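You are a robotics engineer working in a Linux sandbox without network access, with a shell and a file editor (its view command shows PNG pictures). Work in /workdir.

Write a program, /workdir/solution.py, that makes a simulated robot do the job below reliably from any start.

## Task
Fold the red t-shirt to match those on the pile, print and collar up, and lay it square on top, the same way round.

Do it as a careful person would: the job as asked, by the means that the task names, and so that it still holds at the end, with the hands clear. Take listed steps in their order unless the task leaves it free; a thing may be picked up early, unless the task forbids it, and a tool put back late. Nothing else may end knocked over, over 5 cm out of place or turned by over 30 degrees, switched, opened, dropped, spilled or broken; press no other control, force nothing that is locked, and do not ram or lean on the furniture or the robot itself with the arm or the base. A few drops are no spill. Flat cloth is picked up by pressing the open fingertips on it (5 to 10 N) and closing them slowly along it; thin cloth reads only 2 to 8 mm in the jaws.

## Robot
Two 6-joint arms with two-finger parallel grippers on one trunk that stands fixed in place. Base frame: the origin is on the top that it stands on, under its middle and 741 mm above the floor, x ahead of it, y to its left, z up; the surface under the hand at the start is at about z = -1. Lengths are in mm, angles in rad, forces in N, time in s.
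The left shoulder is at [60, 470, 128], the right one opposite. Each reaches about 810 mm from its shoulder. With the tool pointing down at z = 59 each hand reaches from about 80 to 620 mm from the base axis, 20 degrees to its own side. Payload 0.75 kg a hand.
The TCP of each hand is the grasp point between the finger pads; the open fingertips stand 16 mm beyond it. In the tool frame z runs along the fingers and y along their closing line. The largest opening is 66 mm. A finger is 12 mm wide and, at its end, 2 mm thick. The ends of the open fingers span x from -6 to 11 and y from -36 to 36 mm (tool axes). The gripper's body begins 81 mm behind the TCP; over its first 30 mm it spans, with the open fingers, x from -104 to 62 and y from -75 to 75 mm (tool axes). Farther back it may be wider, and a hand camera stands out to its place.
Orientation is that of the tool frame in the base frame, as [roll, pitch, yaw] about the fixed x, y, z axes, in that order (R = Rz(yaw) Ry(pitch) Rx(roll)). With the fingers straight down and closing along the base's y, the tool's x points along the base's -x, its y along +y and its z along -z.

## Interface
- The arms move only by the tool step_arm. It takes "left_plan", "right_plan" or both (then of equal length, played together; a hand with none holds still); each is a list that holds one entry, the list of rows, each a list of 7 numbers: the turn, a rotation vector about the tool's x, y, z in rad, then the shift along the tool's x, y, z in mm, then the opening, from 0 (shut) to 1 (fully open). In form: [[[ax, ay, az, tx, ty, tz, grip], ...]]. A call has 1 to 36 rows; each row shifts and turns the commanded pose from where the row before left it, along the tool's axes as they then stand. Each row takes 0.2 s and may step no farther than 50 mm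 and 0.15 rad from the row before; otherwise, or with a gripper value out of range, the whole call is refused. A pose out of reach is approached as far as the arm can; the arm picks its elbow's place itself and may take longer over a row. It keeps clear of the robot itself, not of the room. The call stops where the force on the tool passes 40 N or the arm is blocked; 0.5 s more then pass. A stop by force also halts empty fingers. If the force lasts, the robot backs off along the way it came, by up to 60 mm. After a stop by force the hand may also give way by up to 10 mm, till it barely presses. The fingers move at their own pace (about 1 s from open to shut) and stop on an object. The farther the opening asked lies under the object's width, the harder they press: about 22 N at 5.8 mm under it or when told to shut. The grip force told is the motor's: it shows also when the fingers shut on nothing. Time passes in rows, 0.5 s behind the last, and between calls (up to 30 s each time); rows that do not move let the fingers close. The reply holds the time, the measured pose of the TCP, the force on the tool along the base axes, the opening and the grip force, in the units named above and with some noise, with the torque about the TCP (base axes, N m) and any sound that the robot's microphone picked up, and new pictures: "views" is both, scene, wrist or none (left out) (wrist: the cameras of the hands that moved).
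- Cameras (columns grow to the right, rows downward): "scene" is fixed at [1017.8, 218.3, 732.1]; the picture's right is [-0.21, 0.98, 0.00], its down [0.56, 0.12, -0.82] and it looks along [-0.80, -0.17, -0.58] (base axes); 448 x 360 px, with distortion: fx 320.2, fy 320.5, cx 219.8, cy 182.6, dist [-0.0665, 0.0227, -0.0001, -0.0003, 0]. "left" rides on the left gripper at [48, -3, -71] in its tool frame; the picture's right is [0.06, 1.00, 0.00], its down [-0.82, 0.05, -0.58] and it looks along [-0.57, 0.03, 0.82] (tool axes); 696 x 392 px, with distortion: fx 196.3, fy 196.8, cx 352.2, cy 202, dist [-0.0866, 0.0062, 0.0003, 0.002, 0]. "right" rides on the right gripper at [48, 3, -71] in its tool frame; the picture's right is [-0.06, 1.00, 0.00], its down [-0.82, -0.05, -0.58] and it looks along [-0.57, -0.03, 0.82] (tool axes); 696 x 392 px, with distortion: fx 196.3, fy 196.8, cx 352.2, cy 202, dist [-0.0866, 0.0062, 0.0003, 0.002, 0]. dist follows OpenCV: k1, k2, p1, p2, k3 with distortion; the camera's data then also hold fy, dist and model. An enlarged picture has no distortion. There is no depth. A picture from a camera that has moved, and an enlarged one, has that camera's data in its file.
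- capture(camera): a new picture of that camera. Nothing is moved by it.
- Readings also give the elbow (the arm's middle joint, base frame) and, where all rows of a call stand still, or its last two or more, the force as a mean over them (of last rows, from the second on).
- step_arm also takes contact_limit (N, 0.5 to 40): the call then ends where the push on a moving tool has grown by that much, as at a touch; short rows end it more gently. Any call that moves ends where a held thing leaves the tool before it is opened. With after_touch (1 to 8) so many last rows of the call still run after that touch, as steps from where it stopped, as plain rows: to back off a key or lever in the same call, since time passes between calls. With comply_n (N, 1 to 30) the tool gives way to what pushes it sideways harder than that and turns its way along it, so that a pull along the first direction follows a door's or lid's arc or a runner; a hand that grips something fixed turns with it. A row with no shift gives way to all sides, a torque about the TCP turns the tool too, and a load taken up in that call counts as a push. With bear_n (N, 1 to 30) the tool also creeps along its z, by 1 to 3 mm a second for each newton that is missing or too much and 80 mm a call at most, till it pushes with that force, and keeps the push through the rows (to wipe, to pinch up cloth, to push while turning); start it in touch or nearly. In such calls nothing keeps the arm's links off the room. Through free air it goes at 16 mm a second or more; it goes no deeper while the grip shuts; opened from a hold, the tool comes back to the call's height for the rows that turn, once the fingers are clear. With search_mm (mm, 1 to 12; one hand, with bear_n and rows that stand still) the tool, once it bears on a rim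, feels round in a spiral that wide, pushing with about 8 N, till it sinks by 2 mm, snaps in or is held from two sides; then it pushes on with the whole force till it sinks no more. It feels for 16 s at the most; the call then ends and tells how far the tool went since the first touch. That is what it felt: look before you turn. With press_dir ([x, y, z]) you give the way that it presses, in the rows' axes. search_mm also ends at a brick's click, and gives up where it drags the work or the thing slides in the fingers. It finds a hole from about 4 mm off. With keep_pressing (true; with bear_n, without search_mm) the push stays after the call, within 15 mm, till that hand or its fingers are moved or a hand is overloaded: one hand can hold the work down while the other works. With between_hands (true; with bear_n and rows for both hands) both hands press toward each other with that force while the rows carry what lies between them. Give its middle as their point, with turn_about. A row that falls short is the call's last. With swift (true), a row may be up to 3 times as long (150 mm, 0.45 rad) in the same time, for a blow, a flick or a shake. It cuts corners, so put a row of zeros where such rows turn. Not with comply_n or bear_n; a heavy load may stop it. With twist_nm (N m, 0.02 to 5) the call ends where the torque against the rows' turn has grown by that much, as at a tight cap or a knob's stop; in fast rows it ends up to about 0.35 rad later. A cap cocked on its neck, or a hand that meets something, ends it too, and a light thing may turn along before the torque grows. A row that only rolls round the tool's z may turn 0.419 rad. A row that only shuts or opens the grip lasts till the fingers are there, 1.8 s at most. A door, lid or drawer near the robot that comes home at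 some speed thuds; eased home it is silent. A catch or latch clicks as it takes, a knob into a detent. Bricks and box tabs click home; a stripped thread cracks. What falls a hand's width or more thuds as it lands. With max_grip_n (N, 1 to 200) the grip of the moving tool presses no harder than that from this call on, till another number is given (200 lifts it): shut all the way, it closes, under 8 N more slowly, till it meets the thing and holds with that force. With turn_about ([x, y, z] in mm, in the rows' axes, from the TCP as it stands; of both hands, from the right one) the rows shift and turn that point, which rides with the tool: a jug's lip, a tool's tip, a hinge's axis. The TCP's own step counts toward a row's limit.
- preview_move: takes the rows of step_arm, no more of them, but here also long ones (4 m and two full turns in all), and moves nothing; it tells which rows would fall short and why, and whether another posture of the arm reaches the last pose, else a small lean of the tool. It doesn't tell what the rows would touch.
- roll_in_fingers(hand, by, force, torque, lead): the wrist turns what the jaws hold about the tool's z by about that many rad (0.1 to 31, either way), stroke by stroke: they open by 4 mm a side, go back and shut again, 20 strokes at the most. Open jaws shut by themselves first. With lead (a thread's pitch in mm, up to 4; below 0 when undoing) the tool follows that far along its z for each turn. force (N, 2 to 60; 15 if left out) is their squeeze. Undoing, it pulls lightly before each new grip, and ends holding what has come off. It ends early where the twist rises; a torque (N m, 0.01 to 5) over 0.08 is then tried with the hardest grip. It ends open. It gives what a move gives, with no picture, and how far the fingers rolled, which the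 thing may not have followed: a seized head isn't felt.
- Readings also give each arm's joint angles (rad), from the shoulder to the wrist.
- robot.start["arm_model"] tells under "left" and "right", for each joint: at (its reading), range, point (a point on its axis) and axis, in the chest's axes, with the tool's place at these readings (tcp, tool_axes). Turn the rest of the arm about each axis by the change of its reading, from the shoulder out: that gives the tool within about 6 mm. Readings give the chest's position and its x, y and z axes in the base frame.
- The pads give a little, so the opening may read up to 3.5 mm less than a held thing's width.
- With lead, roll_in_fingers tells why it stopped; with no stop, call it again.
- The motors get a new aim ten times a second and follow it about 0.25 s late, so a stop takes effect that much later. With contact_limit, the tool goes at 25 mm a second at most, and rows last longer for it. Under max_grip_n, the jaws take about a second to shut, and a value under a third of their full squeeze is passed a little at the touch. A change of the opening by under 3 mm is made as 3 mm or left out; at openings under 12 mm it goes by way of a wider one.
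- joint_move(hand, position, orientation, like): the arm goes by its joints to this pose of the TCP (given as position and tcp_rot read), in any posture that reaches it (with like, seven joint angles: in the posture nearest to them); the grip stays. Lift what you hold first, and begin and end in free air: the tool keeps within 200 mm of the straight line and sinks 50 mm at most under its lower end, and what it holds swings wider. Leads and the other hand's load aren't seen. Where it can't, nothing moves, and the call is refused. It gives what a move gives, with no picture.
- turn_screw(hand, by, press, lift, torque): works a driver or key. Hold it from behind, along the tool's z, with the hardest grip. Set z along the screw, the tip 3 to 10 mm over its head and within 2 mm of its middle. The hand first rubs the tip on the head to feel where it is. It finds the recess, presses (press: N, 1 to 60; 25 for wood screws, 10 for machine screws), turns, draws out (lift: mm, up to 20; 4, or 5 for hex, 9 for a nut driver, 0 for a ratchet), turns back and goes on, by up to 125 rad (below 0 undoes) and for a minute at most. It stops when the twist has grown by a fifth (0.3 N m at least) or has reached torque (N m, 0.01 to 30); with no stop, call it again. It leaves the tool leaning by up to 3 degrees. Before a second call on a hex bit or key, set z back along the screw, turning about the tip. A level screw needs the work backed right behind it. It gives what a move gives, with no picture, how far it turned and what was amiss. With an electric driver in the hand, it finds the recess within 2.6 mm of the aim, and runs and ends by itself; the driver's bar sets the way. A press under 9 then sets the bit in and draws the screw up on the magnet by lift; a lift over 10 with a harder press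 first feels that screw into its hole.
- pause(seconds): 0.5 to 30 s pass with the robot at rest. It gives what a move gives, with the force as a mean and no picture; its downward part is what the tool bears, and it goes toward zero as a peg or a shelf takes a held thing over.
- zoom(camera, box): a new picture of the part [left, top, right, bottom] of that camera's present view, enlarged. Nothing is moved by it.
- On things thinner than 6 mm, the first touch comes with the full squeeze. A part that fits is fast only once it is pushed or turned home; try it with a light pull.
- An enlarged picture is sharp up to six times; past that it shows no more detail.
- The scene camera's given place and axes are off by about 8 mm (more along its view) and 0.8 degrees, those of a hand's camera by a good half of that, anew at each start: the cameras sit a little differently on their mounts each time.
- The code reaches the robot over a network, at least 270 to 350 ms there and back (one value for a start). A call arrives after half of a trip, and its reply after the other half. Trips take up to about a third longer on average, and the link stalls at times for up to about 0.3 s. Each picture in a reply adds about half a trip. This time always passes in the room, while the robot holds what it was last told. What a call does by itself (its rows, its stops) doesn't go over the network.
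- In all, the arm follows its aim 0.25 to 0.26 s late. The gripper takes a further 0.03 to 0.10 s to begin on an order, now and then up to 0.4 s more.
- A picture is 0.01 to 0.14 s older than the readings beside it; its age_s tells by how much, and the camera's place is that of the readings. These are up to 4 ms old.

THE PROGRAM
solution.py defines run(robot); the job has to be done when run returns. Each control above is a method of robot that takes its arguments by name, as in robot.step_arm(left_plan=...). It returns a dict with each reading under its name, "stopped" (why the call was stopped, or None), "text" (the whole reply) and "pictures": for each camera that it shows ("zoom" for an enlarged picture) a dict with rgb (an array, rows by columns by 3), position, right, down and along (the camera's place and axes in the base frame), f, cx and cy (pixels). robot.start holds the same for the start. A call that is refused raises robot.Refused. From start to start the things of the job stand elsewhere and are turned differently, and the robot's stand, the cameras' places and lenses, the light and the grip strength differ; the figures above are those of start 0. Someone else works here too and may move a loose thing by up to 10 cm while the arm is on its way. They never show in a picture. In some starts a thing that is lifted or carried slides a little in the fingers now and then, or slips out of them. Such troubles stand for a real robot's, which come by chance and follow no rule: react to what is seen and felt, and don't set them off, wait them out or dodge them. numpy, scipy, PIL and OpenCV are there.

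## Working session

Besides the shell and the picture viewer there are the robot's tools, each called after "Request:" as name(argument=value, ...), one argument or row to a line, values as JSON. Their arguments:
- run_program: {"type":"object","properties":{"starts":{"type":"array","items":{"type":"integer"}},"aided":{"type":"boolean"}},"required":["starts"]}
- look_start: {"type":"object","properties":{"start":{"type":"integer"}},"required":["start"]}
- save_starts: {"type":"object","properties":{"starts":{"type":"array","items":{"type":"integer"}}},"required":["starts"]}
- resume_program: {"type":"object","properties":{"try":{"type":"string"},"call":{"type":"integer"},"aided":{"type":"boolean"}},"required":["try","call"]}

Start 0 reads:
t: 0.0
left_position: [396.5, 469.9, 281.0]
left_tcp_rot: [3.138, -0.014, 3.141]
left_force: [0.5, 0.2, 0.4]
left_moment: [0.0, 0.02, 0.01]
left_gripper_width: 65.9
left_grip_force: 0.0
left_joint angles: [0.002, -0.052, 0.0, 1.457, -0.003, 1.752, 0.002]
left_elbow: [103.0, 469.9, 430.8]
right_position: [301.9, -447.5, 285.6]
right_tcp_rot: [-3.138, -0.014, -3.14]
right_force: [0.3, -0.3, 0.4]
right_moment: [-0.02, -0.01, -0.01]
right_gripper_width: 65.9
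right_grip_force: 0.0
right_joint angles: [0.093, -0.358, 0.0, 1.742, -0.002, 1.772, 0.091]
right_elbow: [11.1, -474.8, 430.1]
chest position: [0.1, 0.1, 127.9]
chest axes: [[1.0, 0.0003, 0.0], [-0.0003, 1.0, 0.0], [0.0, 0.0, 1.0]]
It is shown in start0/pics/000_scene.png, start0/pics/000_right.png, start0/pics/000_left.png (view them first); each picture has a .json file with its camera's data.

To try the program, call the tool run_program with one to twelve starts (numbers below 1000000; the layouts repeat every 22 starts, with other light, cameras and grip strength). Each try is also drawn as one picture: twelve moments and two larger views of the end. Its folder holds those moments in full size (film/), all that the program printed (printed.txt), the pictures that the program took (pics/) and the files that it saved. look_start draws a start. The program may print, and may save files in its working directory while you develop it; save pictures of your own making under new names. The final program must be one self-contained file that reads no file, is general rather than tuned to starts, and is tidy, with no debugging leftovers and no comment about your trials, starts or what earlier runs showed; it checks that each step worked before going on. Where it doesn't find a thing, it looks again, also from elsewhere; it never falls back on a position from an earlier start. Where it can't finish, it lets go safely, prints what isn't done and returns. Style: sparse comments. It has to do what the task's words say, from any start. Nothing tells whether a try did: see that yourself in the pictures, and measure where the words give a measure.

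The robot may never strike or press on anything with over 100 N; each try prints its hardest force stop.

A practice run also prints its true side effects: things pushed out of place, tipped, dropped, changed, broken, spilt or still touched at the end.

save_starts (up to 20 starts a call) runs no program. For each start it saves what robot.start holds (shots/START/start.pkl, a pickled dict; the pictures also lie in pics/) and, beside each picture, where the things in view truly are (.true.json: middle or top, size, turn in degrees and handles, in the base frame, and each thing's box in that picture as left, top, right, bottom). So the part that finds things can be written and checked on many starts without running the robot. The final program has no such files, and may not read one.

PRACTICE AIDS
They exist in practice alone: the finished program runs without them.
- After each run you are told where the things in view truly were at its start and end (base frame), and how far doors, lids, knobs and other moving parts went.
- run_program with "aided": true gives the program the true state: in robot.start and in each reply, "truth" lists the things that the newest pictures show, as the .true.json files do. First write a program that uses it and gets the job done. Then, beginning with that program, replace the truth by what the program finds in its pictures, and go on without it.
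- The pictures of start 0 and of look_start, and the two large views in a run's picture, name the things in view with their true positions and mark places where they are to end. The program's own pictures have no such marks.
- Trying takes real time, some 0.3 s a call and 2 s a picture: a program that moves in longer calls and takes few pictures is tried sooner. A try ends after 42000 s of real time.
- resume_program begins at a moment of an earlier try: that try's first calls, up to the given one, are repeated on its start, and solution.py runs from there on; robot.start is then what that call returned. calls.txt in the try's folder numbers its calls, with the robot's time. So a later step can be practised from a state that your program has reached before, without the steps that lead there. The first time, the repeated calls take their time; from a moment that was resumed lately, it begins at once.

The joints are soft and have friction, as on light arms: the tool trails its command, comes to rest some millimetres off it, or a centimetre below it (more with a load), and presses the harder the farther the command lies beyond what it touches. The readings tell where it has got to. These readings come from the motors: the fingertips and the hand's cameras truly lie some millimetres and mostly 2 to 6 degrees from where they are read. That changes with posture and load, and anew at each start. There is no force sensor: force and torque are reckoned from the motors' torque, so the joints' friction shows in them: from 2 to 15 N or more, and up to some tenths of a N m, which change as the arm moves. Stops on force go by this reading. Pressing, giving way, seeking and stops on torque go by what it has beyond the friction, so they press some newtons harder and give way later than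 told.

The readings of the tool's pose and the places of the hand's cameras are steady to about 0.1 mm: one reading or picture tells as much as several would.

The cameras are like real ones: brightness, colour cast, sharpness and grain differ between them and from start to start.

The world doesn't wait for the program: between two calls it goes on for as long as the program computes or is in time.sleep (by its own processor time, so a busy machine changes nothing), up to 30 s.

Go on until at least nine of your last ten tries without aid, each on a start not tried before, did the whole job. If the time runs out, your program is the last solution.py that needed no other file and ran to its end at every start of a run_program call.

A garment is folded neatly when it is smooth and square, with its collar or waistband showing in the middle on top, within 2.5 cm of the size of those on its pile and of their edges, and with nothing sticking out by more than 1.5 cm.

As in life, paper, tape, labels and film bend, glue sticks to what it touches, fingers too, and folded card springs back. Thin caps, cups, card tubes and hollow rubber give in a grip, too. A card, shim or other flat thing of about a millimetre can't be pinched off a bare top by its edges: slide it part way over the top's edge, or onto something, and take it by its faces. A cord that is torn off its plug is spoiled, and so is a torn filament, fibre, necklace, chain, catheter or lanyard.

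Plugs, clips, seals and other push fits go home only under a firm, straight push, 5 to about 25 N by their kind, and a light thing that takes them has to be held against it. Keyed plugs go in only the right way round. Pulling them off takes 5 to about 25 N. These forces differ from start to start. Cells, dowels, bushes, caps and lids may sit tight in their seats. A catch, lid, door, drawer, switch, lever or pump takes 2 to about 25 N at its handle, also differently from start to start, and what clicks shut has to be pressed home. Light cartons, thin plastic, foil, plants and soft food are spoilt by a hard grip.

```bash
cd /workdir; ls -laR . | head -50; cat start0/pics/*.json; nproc; free -g; python3 -c "import cv2, scipy, numpy; print(cv2.__version__, scipy.__version__, numpy.__version__)"
```

```text
.:
total 16
drwxr-xr-x  4 agent agent 4096 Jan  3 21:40 .
drwxr-xr-x 22 root  root  4096 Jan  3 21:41 ..
drwxr-xr-x  2 agent agent 4096 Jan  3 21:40 pics
drwxr-xr-x  3 agent agent 4096 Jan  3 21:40 start0

./pics:
total 8
drwxr-xr-x 2 agent agent 4096 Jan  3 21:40 .
drwxr-xr-x 4 agent agent 4096 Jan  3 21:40 ..

./start0:
total 12
drwxr-xr-x 3 agent agent 4096 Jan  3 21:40 .
drwxr-xr-x 4 agent agent 4096 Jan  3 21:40 ..
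drwxr-xr-x 2 agent agent 4096 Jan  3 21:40 pics

./start0/pics:
total 928
drwxr-xr-x 2 agent agent   4096 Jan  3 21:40 .
drwxr-xr-x 3 agent agent   4096 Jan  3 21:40 ..
-rw-r--r-- 1 agent agent    271 Jan  1  1970 000_left.json
-rw-r--r-- 1 agent agent 364923 Jan  1  1970 000_left.png
-rw-r--r-- 1 agent agent    273 Jan  1  1970 000_right.json
-rw-r--r-- 1 agent agent 303983 Jan  1  1970 000_right.png
-rw-r--r-- 1 agent agent    275 Jan  1  1970 000_scene.json
-rw-r--r-- 1 agent agent 252810 Jan  1  1970 000_scene.png
{"position": [351.4, 466.9, 352.9], "right": [-0.0602, 0.9982, 0.0038], "down": [0.8245, 0.0475, 0.5638], "along": [0.5625, 0.037, -0.8259], "f": 196.3, "cx": 352.2, "cy": 202.0, "fy": 196.8, "dist": [-0.0866, 0.0062, 0.0003, 0.002, 0], "model": "radial", "age_s": 0.027}{"position": [255.4, -444.7, 356.6], "right": [0.058, 0.9983, -0.0034], "down": [0.8248, -0.046, 0.5635], "along": [0.5625, -0.0354, -0.8261], "f": 196.3, "cx": 352.2, "cy": 202.0, "fy": 196.8, "dist": [-0.0866, 0.0062, 0.0003, 0.002, 0], "model": "radial", "age_s": 0.027}{"position": [1017.8, 218.3, 732.1], "right": [-0.211, 0.9775, 0.0], "down": [0.5628, 0.1215, -0.8176], "along": [-0.7992, -0.1725, -0.5757], "f": 320.2, "cx": 219.8, "cy": 182.6, "fy": 320.5, "dist": [-0.0665, 0.0227, -0.0001, -0.0003, 0], "model": "radial", "age_s": 0.086}2
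               total        used        free      shared  buff/cache   available
Mem:               3           0           3           0           0           3
Swap:              0           0           0
4.12.0 1.16.1 2.3.5
```

View /workdir/start0/pics/000_scene.png

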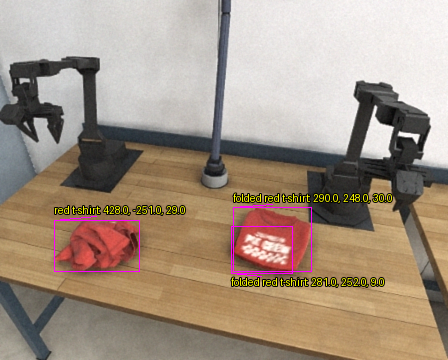

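View /workdir/start0/pics/000_left.png

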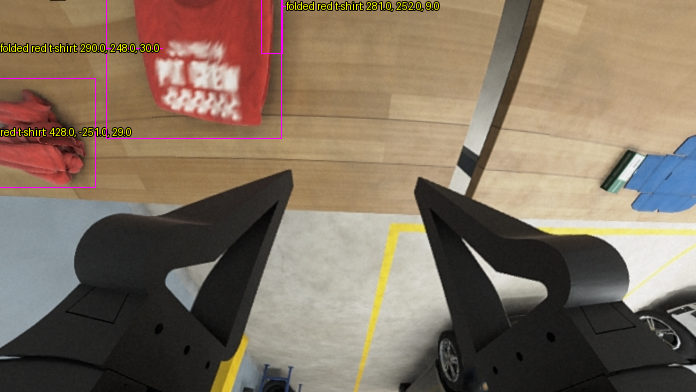

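View /workdir/start0/pics/000_right.png

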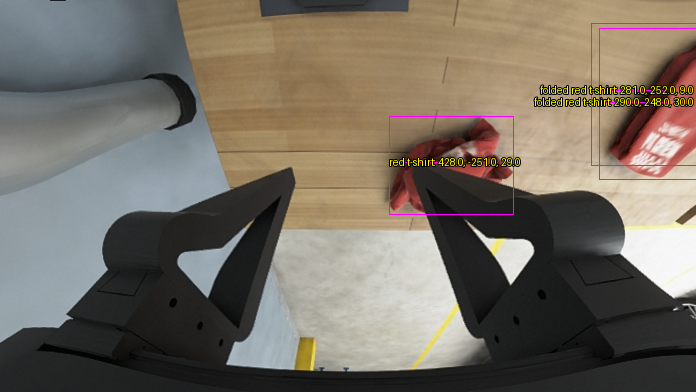

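Request:
save_starts(
  starts=[0,1,2,3,4,5,6,7,8,9,10,11,12,13,14,15,16,17,18,19],
)

```text
shots/0: start.pkl, pics/000_scene.true.json, pics/000_right.true.json, pics/000_left.true.json
shots/1: start.pkl, pics/000_scene.true.json, pics/000_right.true.json, pics/000_left.true.json
shots/2: start.pkl, pics/000_scene.true.json, pics/000_right.true.json, pics/000_left.true.json
shots/3: start.pkl, pics/000_scene.true.json, pics/000_right.true.json, pics/000_left.true.json
shots/4: start.pkl, pics/000_scene.true.json, pics/000_right.true.json, pics/000_left.true.json
shots/5: start.pkl, pics/000_scene.true.json, pics/000_right.true.json, pics/000_left.true.json
shots/6: start.pkl, pics/000_scene.true.json, pics/000_right.true.json, pics/000_left.true.json
shots/7: start.pkl, pics/000_scene.true.json, pics/000_right.true.json, pics/000_left.true.json
shots/8: start.pkl, pics/000_scene.true.json, pics/000_right.true.json, pics/000_left.true.json
shots/9: start.pkl, pics/000_scene.true.json, pics/000_right.true.json, pics/000_left.true.json
shots/10: start.pkl, pics/000_scene.true.json, pics/000_right.true.json, pics/000_left.true.json
shots/11: start.pkl, pics/000_scene.true.json, pics/000_right.true.json, pics/000_left.true.json
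shots/12: start.pkl, pics/000_scene.true.json, pics/000_right.true.json, pics/000_left.true.json
shots/13: start.pkl, pics/000_scene.true.json, pics/000_right.true.json, pics/000_left.true.json
shots/14: start.pkl, pics/000_scene.true.json, pics/000_right.true.json, pics/000_left.true.json
shots/15: start.pkl, pics/000_scene.true.json, pics/000_right.true.json, pics/000_left.true.json
shots/16: start.pkl, pics/000_scene.true.json, pics/000_right.true.json, pics/000_left.true.json
shots/17: start.pkl, pics/000_scene.true.json, pics/000_right.true.json, pics/000_left.true.json
shots/18: start.pkl, pics/000_scene.true.json, pics/000_right.true.json, pics/000_left.true.json
shots/19: start.pkl, pics/000_scene.true.json, pics/000_right.true.json, pics/000_left.true.json
```

Request:
save_starts(
  starts=[20,21,22,23,24,25,44,45],
)

```text
shots/20: start.pkl, pics/000_scene.true.json, pics/000_right.true.json, pics/000_left.true.json
shots/21: start.pkl, pics/000_scene.true.json, pics/000_right.true.json, pics/000_left.true.json
shots/22: start.pkl, pics/000_scene.true.json, pics/000_right.true.json, pics/000_left.true.json
shots/23: start.pkl, pics/000_scene.true.json, pics/000_right.true.json, pics/000_left.true.json
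shots/24: start.pkl, pics/000_scene.true.json, pics/000_right.true.json, pics/000_left.true.json
shots/25: start.pkl, pics/000_scene.true.json, pics/000_right.true.json, pics/000_left.true.json
shots/44: start.pkl, pics/000_scene.true.json, pics/000_right.true.json, pics/000_left.true.json
shots/45: start.pkl, pics/000_scene.true.json, pics/000_right.true.json, pics/000_left.true.json
```

```bash
cd /workdir; ls shots/0/pics; cat shots/0/pics/000_scene.true.json; echo; python3 -c "
import pickle
d=pickle.load(open('shots/0/start.pkl','rb'))
for k,v in d.items():
    if k=='pictures':
        for c,p in v.items(): print(c,{a:(b.shape if a=='rgb' else b) for a,b in p.items()})
    else: print(k,v)
"
python3 -c "
import cv2,numpy as np
ims=[cv2.imread(f'shots/{i}/pics/000_scene.png') for i in range(20)]
for i,m in enumerate(ims): cv2.putText(m,str(i),(5,25),0,0.8,(0,0,255),2)
cv2.imwrite('pics/all0.png',np.vstack([np.hstack(ims[r*4:r*4+4]) for r in range(3)]))
cv2.imwrite('pics/all1.png',np.vstack([np.hstack(ims[r*4:r*4+4]) for r in range(3,5)]))
"
```

```text
000_left.json
000_left.png
000_left.true.json
000_right.json
000_right.png
000_right.true.json
000_scene.json
000_scene.png
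000_scene.true.json
{"time_s": 0.0, "things": [{"name": "red t-shirt", "centre": [428.0, -251.0, 29.0], "corners": [[515.0, -352.0, 14.0], [445.0, -146.0, 12.0], [318.0, -208.0, 5.0], [421.0, -351.0, 8.0]], "top_z": 87.0, "own_corners": [[504.0, -277.0, 0.0], [441.0, -223.0, 3.0], [446.0, -166.0, 0.0], [477.0, -344.0, 0.0]], "lies_open": 0.18, "neck": [331.0, -220.0, 8.0], "box": [54, 220, 139, 271]}, {"name": "folded red t-shirt", "centre": [290.0, 248.0, 30.0], "size": [215.0, 244.0, 21.0], "yaw": 80.0, "tilt": 0, "foot_top_z": [19.0, 40.0], "box": [233, 207, 311, 271]}, {"name": "folded red t-shirt", "centre": [281.0, 252.0, 9.0], "size": [215.0, 244.0, 21.0], "yaw": 77.0, "tilt": 0, "foot_top_z": [-3.0, 21.0], "box": [231, 226, 292, 273]}]}
stopped None
text t: 0.0
left_position: [396.5, 469.9, 281.0]
left_tcp_rot: [3.138, -0.014, 3.141]
left_force: [0.5, 0.2, 0.4]
left_moment: [0.0, 0.02, 0.01]
left_gripper_width: 65.9
left_grip_force: 0.0
left_joint angles: [0.002, -0.052, 0.0, 1.457, -0.003, 1.752, 0.002]
left_elbow: [103.0, 469.9, 430.8]
right_position: [301.9, -447.5, 285.6]
right_tcp_rot: [-3.138, -0.014, -3.14]
right_force: [0.3, -0.3, 0.4]
right_moment: [-0.02, -0.01, -0.01]
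right_gripper_width: 65.9
right_grip_force: 0.0
right_joint angles: [0.093, -0.358, 0.0, 1.742, -0.002, 1.772, 0.091]
right_elbow: [11.1, -474.8, 430.1]
chest position: [0.1, 0.1, 127.9]
chest axes: [[1.0, 0.0003, 0.0], [-0.0003, 1.0, 0.0], [0.0, 0.0, 1.0]]
t 0.0
left_position [396.5, 469.9, 281.0]
left_tcp_rot [3.138, -0.014, 3.141]
left_force [0.5, 0.2, 0.4]
left_moment [0.0, 0.02, 0.01]
left_gripper_width 65.9
left_grip_force 0.0
left_joint angles [0.002, -0.052, 0.0, 1.457, -0.003, 1.752, 0.002]
left_elbow [103.0, 469.9, 430.8]
right_position [301.9, -447.5, 285.6]
right_tcp_rot [-3.138, -0.014, -3.14]
right_force [0.3, -0.3, 0.4]
right_moment [-0.02, -0.01, -0.01]
right_gripper_width 65.9
right_grip_force 0.0
right_joint angles [0.093, -0.358, 0.0, 1.742, -0.002, 1.772, 0.091]
right_elbow [11.1, -474.8, 430.1]
chest position [0.1, 0.1, 127.9]
chest axes [[1.0, 0.0003, 0.0], [-0.0003, 1.0, 0.0], [0.0, 0.0, 1.0]]
scene {'position': array([1017.8,  218.3,  732.1]), 'right': array([-0.211 ,  0.9775,  0.    ]), 'down': array([ 0.5628,  0.1215, -0.8176]), 'along': array([-0.7992, -0.1725, -0.5757]), 'f': 320.2, 'cx': 219.8, 'cy': 182.6, 'fy': 320.5, 'dist': array([-0.0665,  0.0227, -0.0001, -0.0003,  0.    ]), 'model': 'radial', 'age_s': 0.086, 'rgb': (360, 448, 3)}
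right {'position': array([ 255.4, -444.7,  356.6]), 'right': array([ 0.058 ,  0.9983, -0.0034]), 'down': array([ 0.8248, -0.046 ,  0.5635]), 'along': array([ 0.5625, -0.0354, -0.8261]), 'f': 196.3, 'cx': 352.2, 'cy': 202.0, 'fy': 196.8, 'dist': array([-0.0866,  0.0062,  0.0003,  0.002 ,  0.    ]), 'model': 'radial', 'age_s': 0.027, 'rgb': (392, 696, 3)}
left {'position': array([351.4, 466.9, 352.9]), 'right': array([-0.0602,  0.9982,  0.0038]), 'down': array([0.8245, 0.0475, 0.5638]), 'along': array([ 0.5625,  0.037 , -0.8259]), 'f': 196.3, 'cx': 352.2, 'cy': 202.0, 'fy': 196.8, 'dist': array([-0.0866,  0.0062,  0.0003,  0.002 ,  0.    ]), 'model': 'radial', 'age_s': 0.027, 'rgb': (392, 696, 3)}
arm_model {'left': {'at': [0.00262, -0.05323, 0.0, 1.45718, -0.00279, 1.75144, 0.00105], 'range': [[-3.05433, 3.05433], [-1.81514, 1.22173], [0.0, 0.0], [0.03491, 3.10669], [-3.05433, 3.05433], [-1.8326, 2.19911], [-3.05433, 3.05433]], 'point': [[60.0, 470.0, -48.0], [60.0, 470.0, 0.0], [60.0, 470.0, 0.0], [103.5, 469.9, 302.8], [300.7, 469.4, 336.0], [399.4, 469.1, 352.6], [397.9, 469.4, 247.9]], 'axis': [[0.0, 0.0, -1.0], [0.0026, 1.0, 0.0], [0.0, 0.0, 0.0], [0.0026, 1.0, 0.0], [-0.9861, 0.0025, -0.166], [0.0021, 1.0, 0.0027], [0.0139, -0.0028, 0.9999]], 'slides': [False, False, False, False, False, False, False], 'tcp': [396.7, 469.7, 152.9], 'tool_axes': [[-0.9999, 0.0002, 0.0131], [0.0003, 1.0, 0.0028], [-0.0131, 0.0028, -0.9999]]}, 'right': {'at': [0.09303, -0.35727, 0.0, 1.74254, -0.00157, 1.77081, 0.09093], 'range': [[-3.05433, 3.05433], [-1.81514, 1.22173], [0.0, 0.0], [0.03491, 3.10669], [-3.05433, 3.05433], [-1.8326, 2.19911], [-3.05433, 3.05433]], 'point': [[60.0, -470.0, -48.0], [60.0, -470.0, 0.0], [60.0, -470.0, 0.0], [11.1, -474.6, 301.9], [206.8, -456.3, 338.8],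 [304.6, -447.2, 357.3], [303.2, -447.5, 252.5]], 'axis': [[0.0, 0.0, 1.0], [-0.0928, 0.9957, 0.0], [0.0, 0.0, 0.0], [-0.0928, 0.9957, 0.0], [0.9786, 0.0912, 0.1845], [-0.0926, 0.9957, -0.0015], [-0.0142, -0.0028, -0.9999]], 'slides': [False, False, False, False, False, False, False], 'tcp': [301.9, -447.7, 157.6], 'tool_axes': [[-0.9999, -0.001, 0.0134], [-0.001, 1.0, -0.0028], [-0.0134, -0.0028, -0.9999]]}}
```

View /workdir/pics/all0.png

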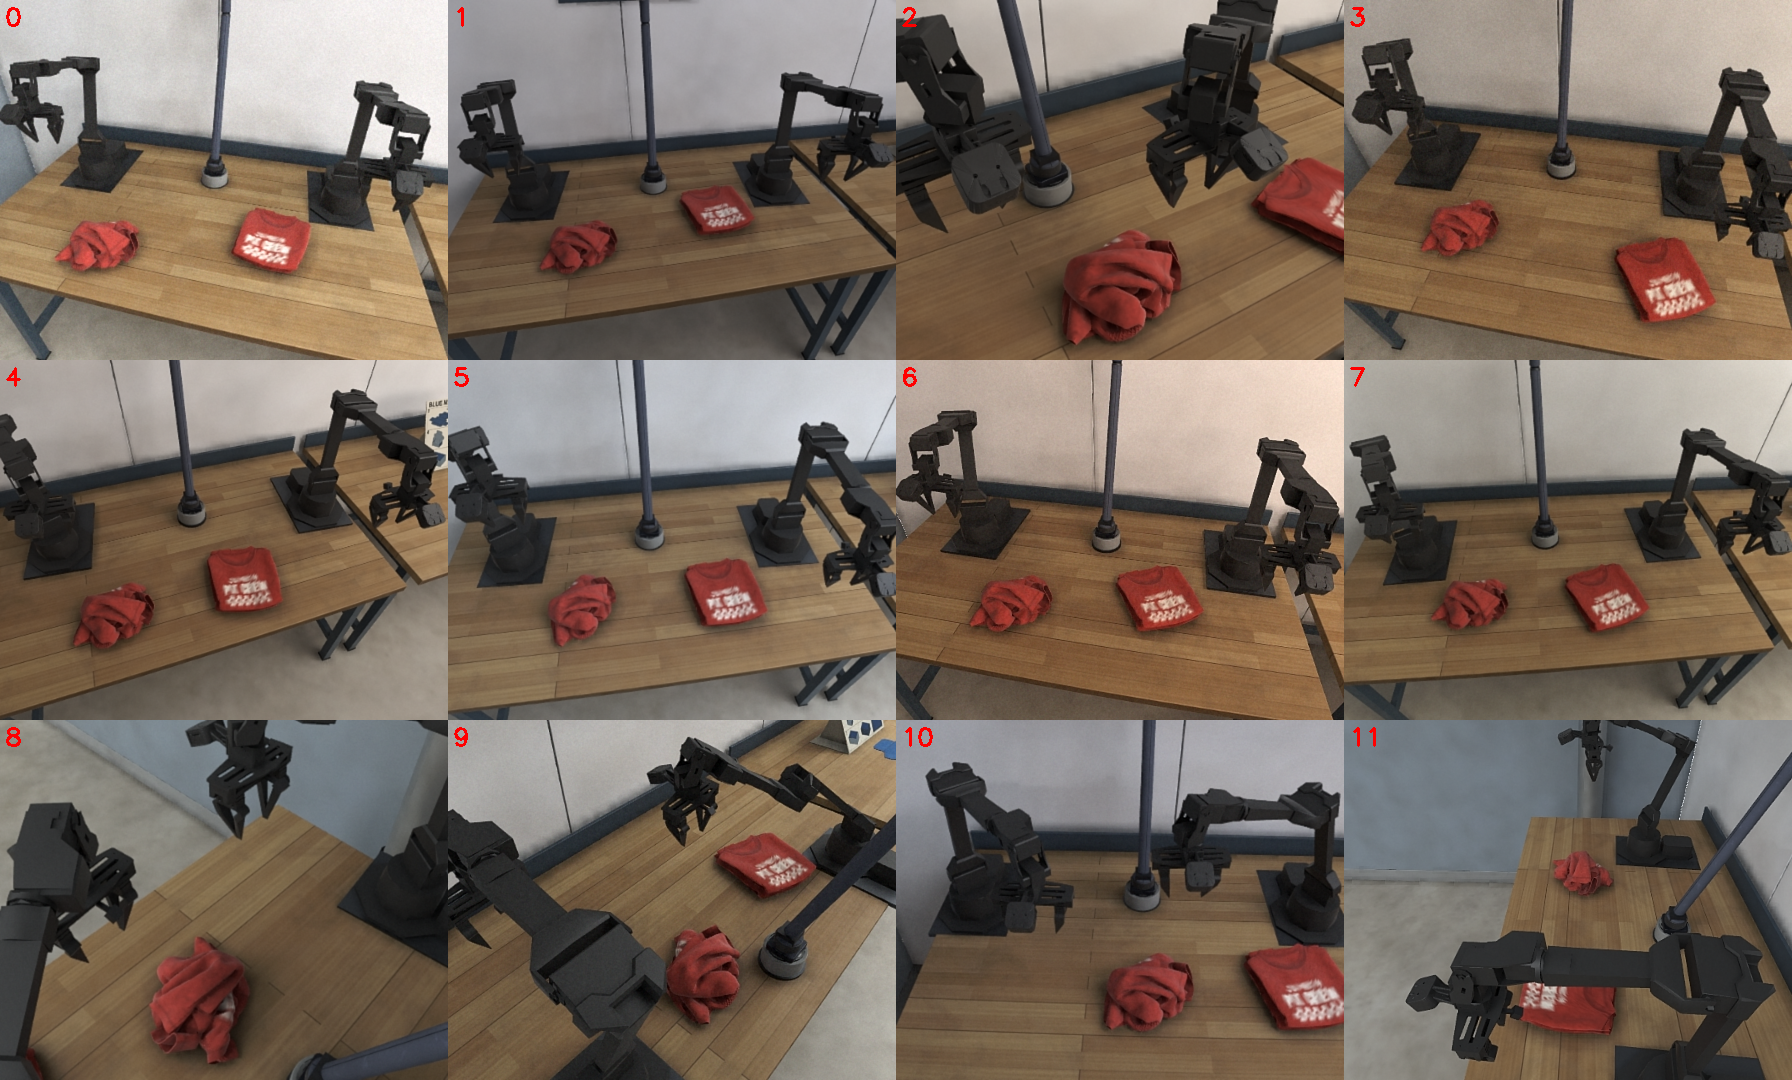

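View /workdir/pics/all1.png

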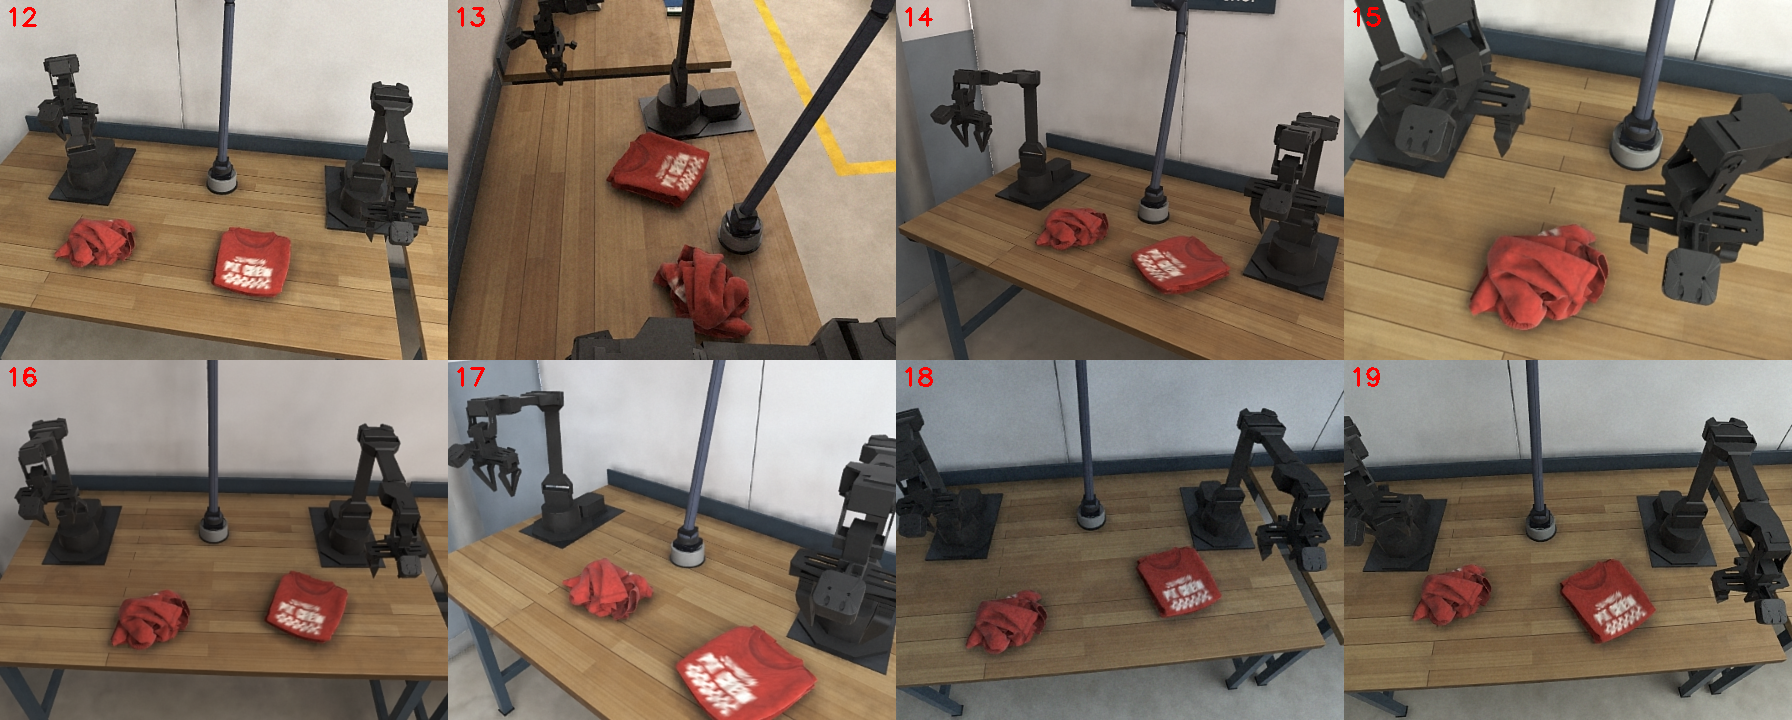

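```bash
cd /workdir; python3 -c "
import json,pickle
for i in list(range(26))+[44,45]:
    t=json.load(open(f'shots/{i}/pics/000_scene.true.json'))
    d=pickle.load(open(f'shots/{i}/start.pkl','rb'))
    p=d['pictures']['scene']
    print(i,'cam',p['position'],p['along'],p['f'],p['rgb'].shape,'L',d['left_position'],'R',d['right_position'],d['chest position'], d['arm_model']['left']['point'][1])
    for th in t['things']:
        th.pop('box')
        print('    ',th)
"
```

```text
0 cam [1017.8  218.3  732.1] [-0.7992 -0.1725 -0.5757] 320.2 (360, 448, 3) L [396.5, 469.9, 281.0] R [301.9, -447.5, 285.6] [0.1, 0.1, 127.9] [60.0, 470.0, 0.0]
     {'name': 'red t-shirt', 'centre': [428.0, -251.0, 29.0], 'corners': [[515.0, -352.0, 14.0], [445.0, -146.0, 12.0], [318.0, -208.0, 5.0], [421.0, -351.0, 8.0]], 'top_z': 87.0, 'own_corners': [[504.0, -277.0, 0.0], [441.0, -223.0, 3.0], [446.0, -166.0, 0.0], [477.0, -344.0, 0.0]], 'lies_open': 0.18, 'neck': [331.0, -220.0, 8.0]}
     {'name': 'folded red t-shirt', 'centre': [290.0, 248.0, 30.0], 'size': [215.0, 244.0, 21.0], 'yaw': 80.0, 'tilt': 0, 'foot_top_z': [19.0, 40.0]}
     {'name': 'folded red t-shirt', 'centre': [281.0, 252.0, 9.0], 'size': [215.0, 244.0, 21.0], 'yaw': 77.0, 'tilt': 0, 'foot_top_z': [-3.0, 21.0]}
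1 cam [1023.6  -18.1  712.6] [-0.8243  0.0673 -0.5621] 309.8 (360, 448, 3) L [396.3, 470.6, 276.9] R [295.9, -406.6, 281.7] [0.1, 0.1, 127.8] [60.0, 470.0, 0.0]
     {'name': 'red t-shirt', 'centre': [323.0, -238.0, 28.0], 'corners': [[406.0, -342.0, 13.0], [344.0, -134.0, 11.0], [214.0, -190.0, 4.0], [313.0, -338.0, 7.0]], 'top_z': 86.0, 'own_corners': [[398.0, -266.0, 0.0], [337.0, -210.0, 3.0], [344.0, -154.0, -1.0], [369.0, -332.0, -1.0]], 'lies_open': 0.18, 'neck': [227.0, -203.0, 7.0]}
     {'name': 'folded red t-shirt', 'centre': [181.0, 214.0, 29.0], 'size': [215.0, 244.0, 21.0], 'yaw': 102.0, 'tilt': 0, 'foot_top_z': [19.0, 40.0]}
     {'name': 'folded red t-shirt', 'centre': [170.0, 204.0, 8.0], 'size': [215.0, 244.0, 21.0], 'yaw': 99.0, 'tilt': 0, 'foot_top_z': [-4.0, 20.0]}
2 cam [ 655.  -274.4  637.8] [-0.6194  0.4219 -0.6621] 450.7 (360, 448, 3) L [345.8, 68.2, 232.9] R [279.3, -216.4, 290.1] [0.0, -0.1, 128.0] [60.0, 470.0, 0.0]
     {'name': 'red t-shirt', 'centre': [293.0, -14.0, 30.0], 'corners': [[347.0, -135.0, 15.0], [339.0, 82.0, 13.0], [199.0, 59.0, 6.0], [258.0, -108.0, 9.0]], 'top_z': 88.0, 'own_corners': [[359.0, -60.0, 2.0], [313.0, 10.0, 5.0], [334.0, 63.0, 1.0], [314.0, -116.0, 1.0]], 'lies_open': 0.18, 'neck': [208.0, 44.0, 9.0]}
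     {'name': 'folded red t-shirt', 'centre': [367.0, 448.0, 31.0], 'size': [215.0, 244.0, 21.0], 'yaw': 106.0, 'tilt': 0, 'foot_top_z': [21.0, 41.0]}
     {'name': 'folded red t-shirt', 'centre': [358.0, 437.0, 10.0], 'size': [215.0, 244.0, 21.0], 'yaw': 103.0, 'tilt': 0, 'foot_top_z': [-2.0, 22.0]}
3 cam [884.  149.1 832.7] [-0.7007 -0.0991 -0.7065] 331.8 (360, 448, 3) L [395.0, 470.8, 203.2] R [278.4, -359.2, 332.7] [-0.1, 0.0, 128.0] [60.0, 470.0, 0.0]
     {'name': 'red t-shirt', 'centre': [319.0, -258.0, 21.0], 'corners': [[422.0, -344.0, 6.0], [319.0, -152.0, 4.0], [203.0, -234.0, -3.0], [330.0, -358.0, 0.0]], 'top_z': 79.0, 'own_corners': [[399.0, -271.0, -8.0], [328.0, -229.0, -5.0], [323.0, -172.0, -8.0], [383.0, -342.0, -8.0]], 'lies_open': 0.18, 'neck': [219.0, -244.0, 0.0]}
     {'name': 'folded red t-shirt', 'centre': [402.0, 345.0, 22.0], 'size': [215.0, 244.0, 21.0], 'yaw': 113.0, 'tilt': 0, 'foot_top_z': [11.0, 32.0]}
     {'name': 'folded red t-shirt', 'centre': [394.0, 337.0, 1.0], 'size': [215.0, 244.0, 21.0], 'yaw': 111.0, 'tilt': 0, 'foot_top_z': [-11.0, 13.0]}
4 cam [874.5 -92.3 840.3] [-0.6421  0.1508 -0.7516] 322.0 (360, 448, 3) L [395.8, 469.4, 251.8] R [250.0, -374.3, 258.4] [-0.1, 0.0, 127.9] [60.0, 470.0, 0.0]
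     {'name': 'red t-shirt', 'centre': [364.0, -283.0, 21.0], 'corners': [[439.0, -393.0, 6.0], [393.0, -181.0, 4.0], [259.0, -227.0, -3.0], [346.0, -382.0, 0.0]], 'top_z': 78.0, 'own_corners': [[437.0, -317.0, -8.0], [380.0, -256.0, -5.0], [391.0, -201.0, -8.0], [403.0, -380.0, -8.0]], 'lies_open': 0.18, 'neck': [271.0, -241.0, 0.0]}
     {'name': 'folded red t-shirt', 'centre': [322.0, 112.0, 22.0], 'size': [215.0, 244.0, 21.0], 'yaw': 86.0, 'tilt': 0, 'foot_top_z': [11.0, 32.0]}
     {'name': 'folded red t-shirt', 'centre': [312.0, 115.0, 1.0], 'size': [215.0, 244.0, 21.0], 'yaw': 83.0, 'tilt': 0, 'foot_top_z': [-11.0, 13.0]}
5 cam [839.1   3.1 839.8] [-0.685   0.0668 -0.7255] 320.9 (360, 448, 3) L [395.0, 470.8, 202.8] R [265.9, -323.5, 361.4] [0.1, -0.0, 127.8] [60.0, 470.0, 0.0]
     {'name': 'red t-shirt', 'centre': [278.0, -218.0, 27.0], 'corners': [[404.0, -262.0, 12.0], [240.0, -119.0, 10.0], [161.0, -236.0, 3.0], [322.0, -308.0, 6.0]], 'top_z': 85.0, 'own_corners': [[357.0, -202.0, -1.0], [275.0, -187.0, 2.0], [251.0, -136.0, -2.0], [367.0, -274.0, -2.0]], 'lies_open': 0.18, 'neck': [178.0, -240.0, 6.0]}
     {'name': 'folded red t-shirt', 'centre': [262.0, 222.0, 28.0], 'size': [215.0, 244.0, 21.0], 'yaw': 97.0, 'tilt': 0, 'foot_top_z': [18.0, 38.0]}
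     {'name': 'folded red t-shirt', 'centre': [250.0, 214.0, 7.0], 'size': [215.0, 244.0, 21.0], 'yaw': 95.0, 'tilt': 0, 'foot_top_z': [-5.0, 19.0]}
6 cam [958.8 195.1 757. ] [-0.7819 -0.1391 -0.6077] 327.6 (360, 448, 3) L [395.7, 470.0, 245.1] R [271.2, -410.8, 251.4] [0.0, -0.1, 127.9] [60.0, 470.0, 0.0]
     {'name': 'red t-shirt', 'centre': [352.0, -207.0, 21.0], 'corners': [[457.0, -290.0, 6.0], [349.0, -101.0, 4.0], [236.0, -185.0, -3.0], [365.0, -307.0, 0.0]], 'top_z': 79.0, 'own_corners': [[432.0, -218.0, -8.0], [360.0, -177.0, -5.0], [354.0, -120.0, -8.0], [418.0, -289.0, -8.0]], 'lies_open': 0.18, 'neck': [251.0, -195.0, 0.0]}
     {'name': 'folded red t-shirt', 'centre': [243.0, 210.0, 22.0], 'size': [215.0, 244.0, 21.0], 'yaw': 118.0, 'tilt': 0, 'foot_top_z': [12.0, 32.0]}
     {'name': 'folded red t-shirt', 'centre': [236.0, 201.0, 1.0], 'size': [215.0, 244.0, 21.0], 'yaw': 116.0, 'tilt': 0, 'foot_top_z': [-11.0, 13.0]}
7 cam [885.9 -29.  826.9] [-0.7122  0.0947 -0.6956] 305.9 (360, 448, 3) L [396.7, 470.9, 277.9] R [255.6, -384.1, 283.6] [-0.1, 0.1, 128.0] [60.0, 470.0, 0.0]
     {'name': 'red t-shirt', 'centre': [287.0, -250.0, 24.0], 'corners': [[337.0, -374.0, 9.0], [336.0, -156.0, 7.0], [196.0, -174.0, 1.0], [249.0, -343.0, 4.0]], 'top_z': 82.0, 'own_corners': [[351.0, -298.0, -4.0], [308.0, -228.0, -1.0], [331.0, -175.0, -4.0], [304.0, -353.0, -4.0]], 'lies_open': 0.18, 'neck': [205.0, -190.0, 4.0]}
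     {'name': 'folded red t-shirt', 'centre': [306.0, 176.0, 26.0], 'size': [215.0, 244.0, 21.0], 'yaw': 107.0, 'tilt': 0, 'foot_top_z': [15.0, 36.0]}
     {'name': 'folded red t-shirt', 'centre': [296.0, 164.0, 5.0], 'size': [215.0, 244.0, 21.0], 'yaw': 105.0, 'tilt': 0, 'foot_top_z': [-7.0, 17.0]}
8 cam [-11.4 273.  732. ] [ 0.3999 -0.5008 -0.7676] 450.7 (360, 448, 3) L [341.2, 87.0, 227.6] R [294.2, -194.7, 278.4] [-0.1, -0.1, 128.0] [60.0, 470.0, 0.0]
     {'name': 'red t-shirt', 'centre': [250.0, -8.0, 24.0], 'corners': [[342.0, -104.0, 9.0], [261.0, 98.0, 7.0], [137.0, 29.0, 0.0], [249.0, -108.0, 3.0]], 'top_z': 82.0, 'own_corners': [[327.0, -29.0, -4.0], [261.0, 21.0, -1.0], [263.0, 78.0, -5.0], [304.0, -98.0, -5.0]], 'lies_open': 0.18, 'neck': [151.0, 18.0, 3.0]}Traceback (most recent call last):
  File "<string>", line 9, in <module>
    th.pop('box')
    ~~~~~~^^^^^^^
KeyError: 'box'
```

```bash
cd /workdir; python3 -c "
import json,pickle,numpy as np
for i in list(range(26))+[44,45]:
    th={}
    for c in ['scene','left','right']:
        t=json.load(open(f'shots/{i}/pics/000_{c}.true.json'))
        for x in t['things']:
            th[(x['name'],tuple(x.get('centre',x.get('top',[0]))))]=x
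    d=pickle.load(open(f'shots/{i}/start.pkl','rb'))
    p=d['pictures']['scene']
    s=''
    for k,x in th.items():
        if k[0]=='red t-shirt':
            v=np.array(x['neck'])-np.array(x['centre'])
            s+=f' heap {x[\"centre\"]} a={np.degrees(np.arctan2(v[1],v[0])):.0f} top {x[\"top_z\"]} open {x[\"lies_open\"]}'
        elif 'folded' in k[0]: s+=f' | pile {x[\"centre\"]} {x[\"yaw\"]} {x[\"size\"][:2]}'
        else: s+=' | '+str(k)
    print(i,'cam',p['position'].round(),p['f'],s)
"
python3 -c "
import cv2,numpy as np
L=[20,21,22,23,24,25,44,45]
ims=[cv2.imread(f'shots/{i}/pics/000_scene.png') for i in L]
for i,m in zip(L,ims): cv2.putText(m,str(i),(5,25),0,0.8,(0,0,255),2)
cv2.imwrite('pics/all2.png',np.vstack([np.hstack(ims[r*4:r*4+4]) for r in range(2)]))
"
```

```text
0 cam [1018.  218.  732.] 320.2  heap [428.0, -251.0, 29.0] a=162 top 87.0 open 0.18 | pile [290.0, 248.0, 30.0] 80.0 [215.0, 244.0] | pile [281.0, 252.0, 9.0] 77.0 [215.0, 244.0]
1 cam [1024.  -18.  713.] 309.8  heap [323.0, -238.0, 28.0] a=160 top 86.0 open 0.18 | pile [181.0, 214.0, 29.0] 102.0 [215.0, 244.0] | pile [170.0, 204.0, 8.0] 99.0 [215.0, 244.0]
2 cam [ 655. -274.  638.] 450.7  heap [293.0, -14.0, 30.0] a=146 top 88.0 open 0.18 | pile [367.0, 448.0, 31.0] 106.0 [215.0, 244.0] | pile [358.0, 437.0, 10.0] 103.0 [215.0, 244.0]
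3 cam [884. 149. 833.] 331.8  heap [319.0, -258.0, 21.0] a=172 top 79.0 open 0.18 | pile [402.0, 345.0, 22.0] 113.0 [215.0, 244.0] | pile [394.0, 337.0, 1.0] 111.0 [215.0, 244.0]
4 cam [874. -92. 840.] 322.0  heap [364.0, -283.0, 21.0] a=156 top 78.0 open 0.18 | pile [322.0, 112.0, 22.0] 86.0 [215.0, 244.0] | pile [312.0, 115.0, 1.0] 83.0 [215.0, 244.0]
5 cam [839.   3. 840.] 320.9  heap [278.0, -218.0, 27.0] a=-168 top 85.0 open 0.18 | pile [262.0, 222.0, 28.0] 97.0 [215.0, 244.0] | pile [250.0, 214.0, 7.0] 95.0 [215.0, 244.0]
6 cam [959. 195. 757.] 327.6  heap [352.0, -207.0, 21.0] a=173 top 79.0 open 0.18 | pile [243.0, 210.0, 22.0] 118.0 [215.0, 244.0] | pile [236.0, 201.0, 1.0] 116.0 [215.0, 244.0]
7 cam [886. -29. 827.] 305.9  heap [287.0, -250.0, 24.0] a=144 top 82.0 open 0.18 | pile [306.0, 176.0, 26.0] 107.0 [215.0, 244.0] | pile [296.0, 164.0, 5.0] 105.0 [215.0, 244.0]
8 cam [-11. 273. 732.] 450.7  heap [250.0, -8.0, 24.0] a=165 top 82.0 open 0.18 | pile [367.0, 366.0, 25.0] 66.0 [215.0, 244.0] | pile [357.0, 366.0, 4.0] 64.0 [215.0, 244.0]
9 cam [-205.  594.  764.] 400.8  heap [117.0, 153.0, 22.0] a=-12 top 80.0 open 0.18 | pile [219.0, -259.0, 24.0] -104.0 [215.0, 244.0] | pile [229.0, -260.0, 3.0] -106.0 [215.0, 244.0]
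10 cam [992. -42. 878.] 450.7  heap [341.0, 15.0, 29.0] a=174 top 87.0 open 0.17 | pile [311.0, 380.0, 30.0] 103.0 [215.0, 244.0] | pile [301.0, 367.0, 10.0] 100.0 [215.0, 244.0]
11 cam [231. 728. 763.] 338.8  heap [294.0, -264.0, 26.0] a=-179 top 84.0 open 0.18 | pile [288.0, 246.0, 28.0] 92.0 [215.0, 244.0] | pile [279.0, 244.0, 7.0] 89.0 [215.0, 244.0]
12 cam [1210.  180. 1024.] 450.7  heap [345.0, -324.0, 22.0] a=155 top 80.0 open 0.18 | pile [349.0, 141.0, 23.0] 87.0 [215.0, 244.0] | pile [340.0, 140.0, 2.0] 85.0 [215.0, 244.0]
13 cam [292. 593. 934.] 450.7  heap [127.0, 137.0, 24.0] a=-22 top 82.0 open 0.18 | pile [155.0, -247.0, 25.0] -125.0 [215.0, 244.0] | pile [165.0, -245.0, 4.0] -127.0 [215.0, 244.0]
14 cam [1210.  582.  799.] 450.7  heap [228.0, -171.0, 21.0] a=-170 top 79.0 open 0.18 | pile [230.0, 196.0, 22.0] 60.0 [215.0, 244.0] | pile [220.0, 193.0, 2.0] 57.0 [215.0, 244.0]
15 cam [624.  -1. 736.] 450.7  heap [323.0, -111.0, 27.0] a=169 top 85.0 open 0.18 | pile [395.0, 464.0, 28.0] 88.0 [215.0, 244.0] | pile [386.0, 462.0, 7.0] 86.0 [215.0, 244.0]
16 cam [1199.   51. 1021.] 435.6  heap [402.0, -169.0, 26.0] a=166 top 84.0 open 0.17 | pile [349.0, 290.0, 27.0] 67.0 [215.0, 244.0] | pile [339.0, 287.0, 6.0] 64.0 [215.0, 244.0]
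17 cam [864. 492. 646.] 387.4  heap [269.0, -83.0, 28.0] a=140 top 86.0 open 0.18 | pile [337.0, 330.0, 29.0] 67.0 [215.0, 244.0] | pile [327.0, 330.0, 8.0] 64.0 [215.0, 244.0]
18 cam [833.  51. 882.] 320.1  heap [410.0, -240.0, 22.0] a=159 top 80.0 open 0.18 | pile [294.0, 278.0, 23.0] 107.0 [215.0, 244.0] | pile [284.0, 264.0, 2.0] 105.0 [215.0, 244.0]
19 cam [750.  65. 898.] 327.3  heap [260.0, -254.0, 25.0] a=162 top 83.0 open 0.18 | pile [285.0, 202.0, 26.0] 120.0 [215.0, 244.0] | pile [279.0, 194.0, 5.0] 117.0 [215.0, 244.0]
20 cam [ 713. -115.  649.] 450.7  heap [294.0, -167.0, 23.0] a=-178 top 81.0 open 0.18 | pile [272.0, 302.0, 24.0] 82.0 [215.0, 244.0] | pile [262.0, 306.0, 3.0] 80.0 [215.0, 244.0]
21 cam [ 675. -300.  720.] 450.7  heap [387.0, -104.0, 28.0] a=142 top 86.0 open 0.18 | pile [314.0, 346.0, 29.0] 118.0 [215.0, 244.0] | pile [308.0, 338.0, 8.0] 116.0 [215.0, 244.0]
22 cam [935. 318. 756.] 351.5  heap [428.0, -251.0, 25.0] a=162 top 83.0 open 0.18 | pile [290.0, 248.0, 26.0] 80.0 [215.0, 244.0] | pile [281.0, 252.0, 5.0] 77.0 [215.0, 244.0]
23 cam [816. 104. 912.] 320.3  heap [323.0, -238.0, 26.0] a=160 top 84.0 open 0.18 | pile [181.0, 214.0, 27.0] 102.0 [215.0, 244.0] | pile [170.0, 204.0, 7.0] 99.0 [215.0, 244.0]
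24 cam [ 773. -178.  514.] 450.7  heap [293.0, -13.0, 29.0] a=146 top 87.0 open 0.18 | pile [367.0, 448.0, 30.0] 106.0 [215.0, 244.0] | pile [357.0, 437.0, 9.0] 103.0 [215.0, 244.0]
25 cam [780. 310. 883.] 355.3  heap [319.0, -258.0, 28.0] a=172 top 86.0 open 0.18 | pile [402.0, 345.0, 29.0] 113.0 [215.0, 244.0] | pile [394.0, 337.0, 8.0] 111.0 [215.0, 244.0]
44 cam [ 761. -515.  667.] 419.9  heap [428.0, -251.0, 26.0] a=162 top 84.0 open 0.18 | pile [290.0, 248.0, 28.0] 80.0 [215.0, 244.0] | pile [281.0, 252.0, 7.0] 77.0 [215.0, 244.0]
45 cam [1052.  216.  632.] 318.4  heap [323.0, -238.0, 27.0] a=160 top 85.0 open 0.18 | pile [181.0, 214.0, 28.0] 102.0 [215.0, 244.0] | pile [170.0, 204.0, 7.0] 99.0 [215.0, 244.0]
```

View /workdir/pics/all2.png

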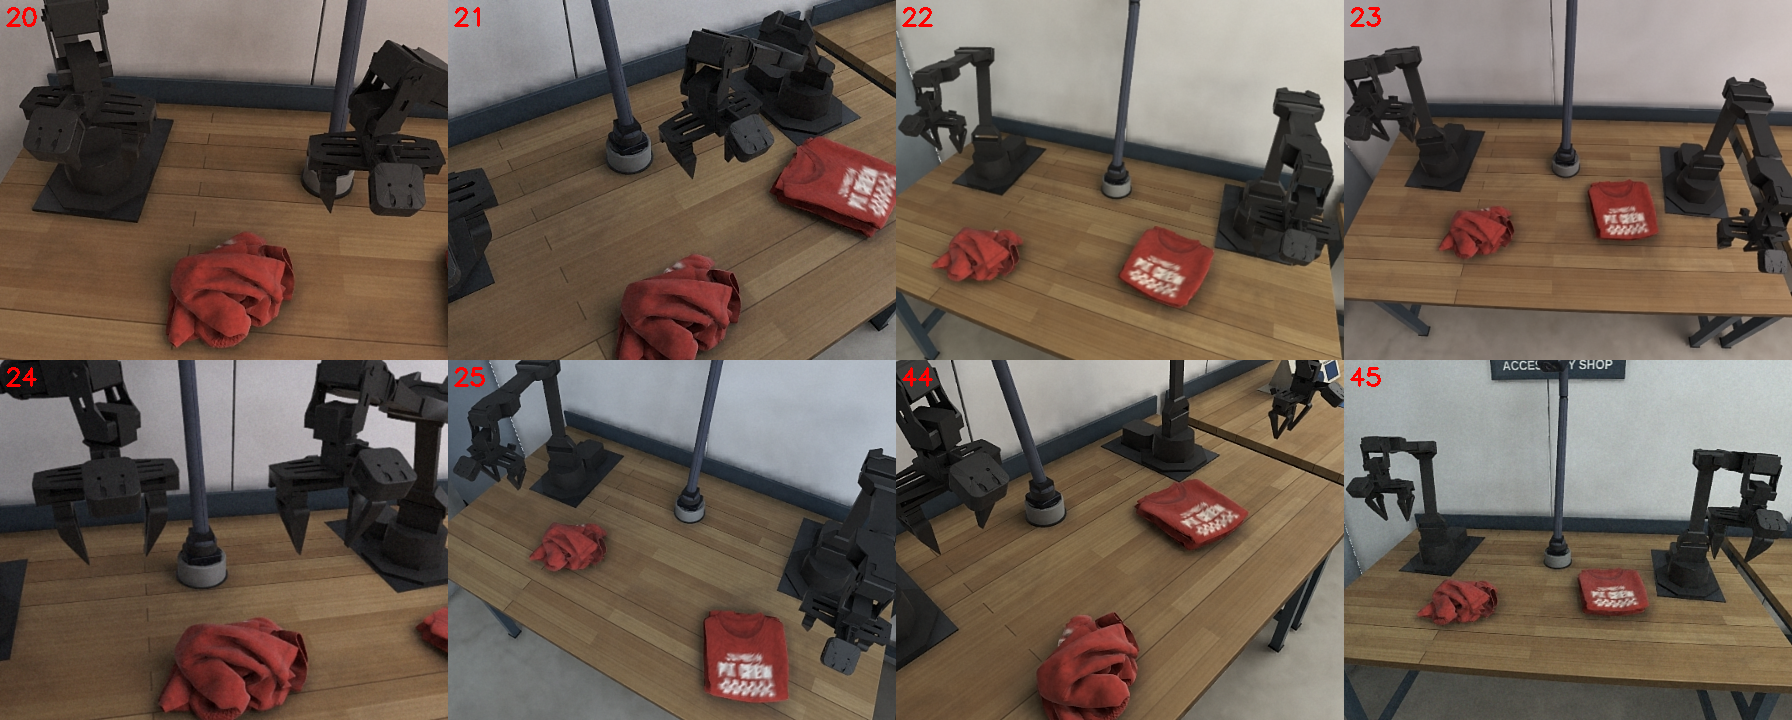

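Request:
look_start(
  start=13,
)

```text
t: 0.0
left_position: [336.9, 443.2, 324.7]
left_tcp_rot: [3.14, -0.011, -3.14]
left_force: [0.0, -0.3, 0.9]
left_moment: [0.02, -0.03, -0.01]
left_gripper_width: 65.9
left_grip_force: 0.1
left_joint angles: [0.098, -0.215, 0.0, 1.478, 0.0, 1.89, 0.099]
left_elbow: [54.9, 470.9, 434.1]
right_position: [395.1, -471.0, 203.0]
right_tcp_rot: [-3.14, -0.014, -3.141]
right_force: [0.0, 1.3, 0.1]
right_moment: [-0.02, 0.0, -0.01]
right_gripper_width: 65.9
right_grip_force: 0.1
right_joint angles: [0.0, -0.066, 0.0, 1.733, -0.002, 1.491, -0.002]
right_elbow: [99.1, -470.1, 430.8]
chest position: [-0.1, 0.1, 128.1]
chest axes: [[1.0, 0.0, 0.0], [0.0, 1.0, 0.0], [0.0, 0.0, 1.0]]
pictures: runs/003_start13/pics/000_scene.png, runs/003_start13/pics/000_right.png, runs/003_start13/pics/000_left.png
```

```bash
cd /workdir; python3 -c "
import cv2,numpy as np
rows=[]
for i in [13,9,2]:
    rows.append(np.hstack([cv2.imread(f'shots/{i}/pics/000_{c}.png') for c in ['right','left']]))
cv2.imwrite('pics/w0.png',np.vstack(rows))
"; python3 -c "import mujoco" ; python3 -c "import numba"; python3 -c "import torch"; which gcc g++ cc clang tcc rustc go; pip list 2>/dev/null; lscpu | head -20
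```

```text
Traceback (most recent call last):
  File "<string>", line 1, in <module>
    import numba
ModuleNotFoundError: No module named 'numba'
Traceback (most recent call last):
  File "<string>", line 1, in <module>
    import torch
ModuleNotFoundError: No module named 'torch'
which: no gcc in (/usr/local/sbin:/usr/local/bin:/usr/sbin:/usr/bin:/sbin:/bin)
which: no g++ in (/usr/local/sbin:/usr/local/bin:/usr/sbin:/usr/bin:/sbin:/bin)
which: no cc in (/usr/local/sbin:/usr/local/bin:/usr/sbin:/usr/bin:/sbin:/bin)
which: no clang in (/usr/local/sbin:/usr/local/bin:/usr/sbin:/usr/bin:/sbin:/bin)
which: no tcc in (/usr/local/sbin:/usr/local/bin:/usr/sbin:/usr/bin:/sbin:/bin)
which: no rustc in (/usr/local/sbin:/usr/local/bin:/usr/sbin:/usr/bin:/sbin:/bin)
which: no go in (/usr/local/sbin:/usr/local/bin:/usr/sbin:/usr/bin:/sbin:/bin)
bash: lscpu: command not found
```

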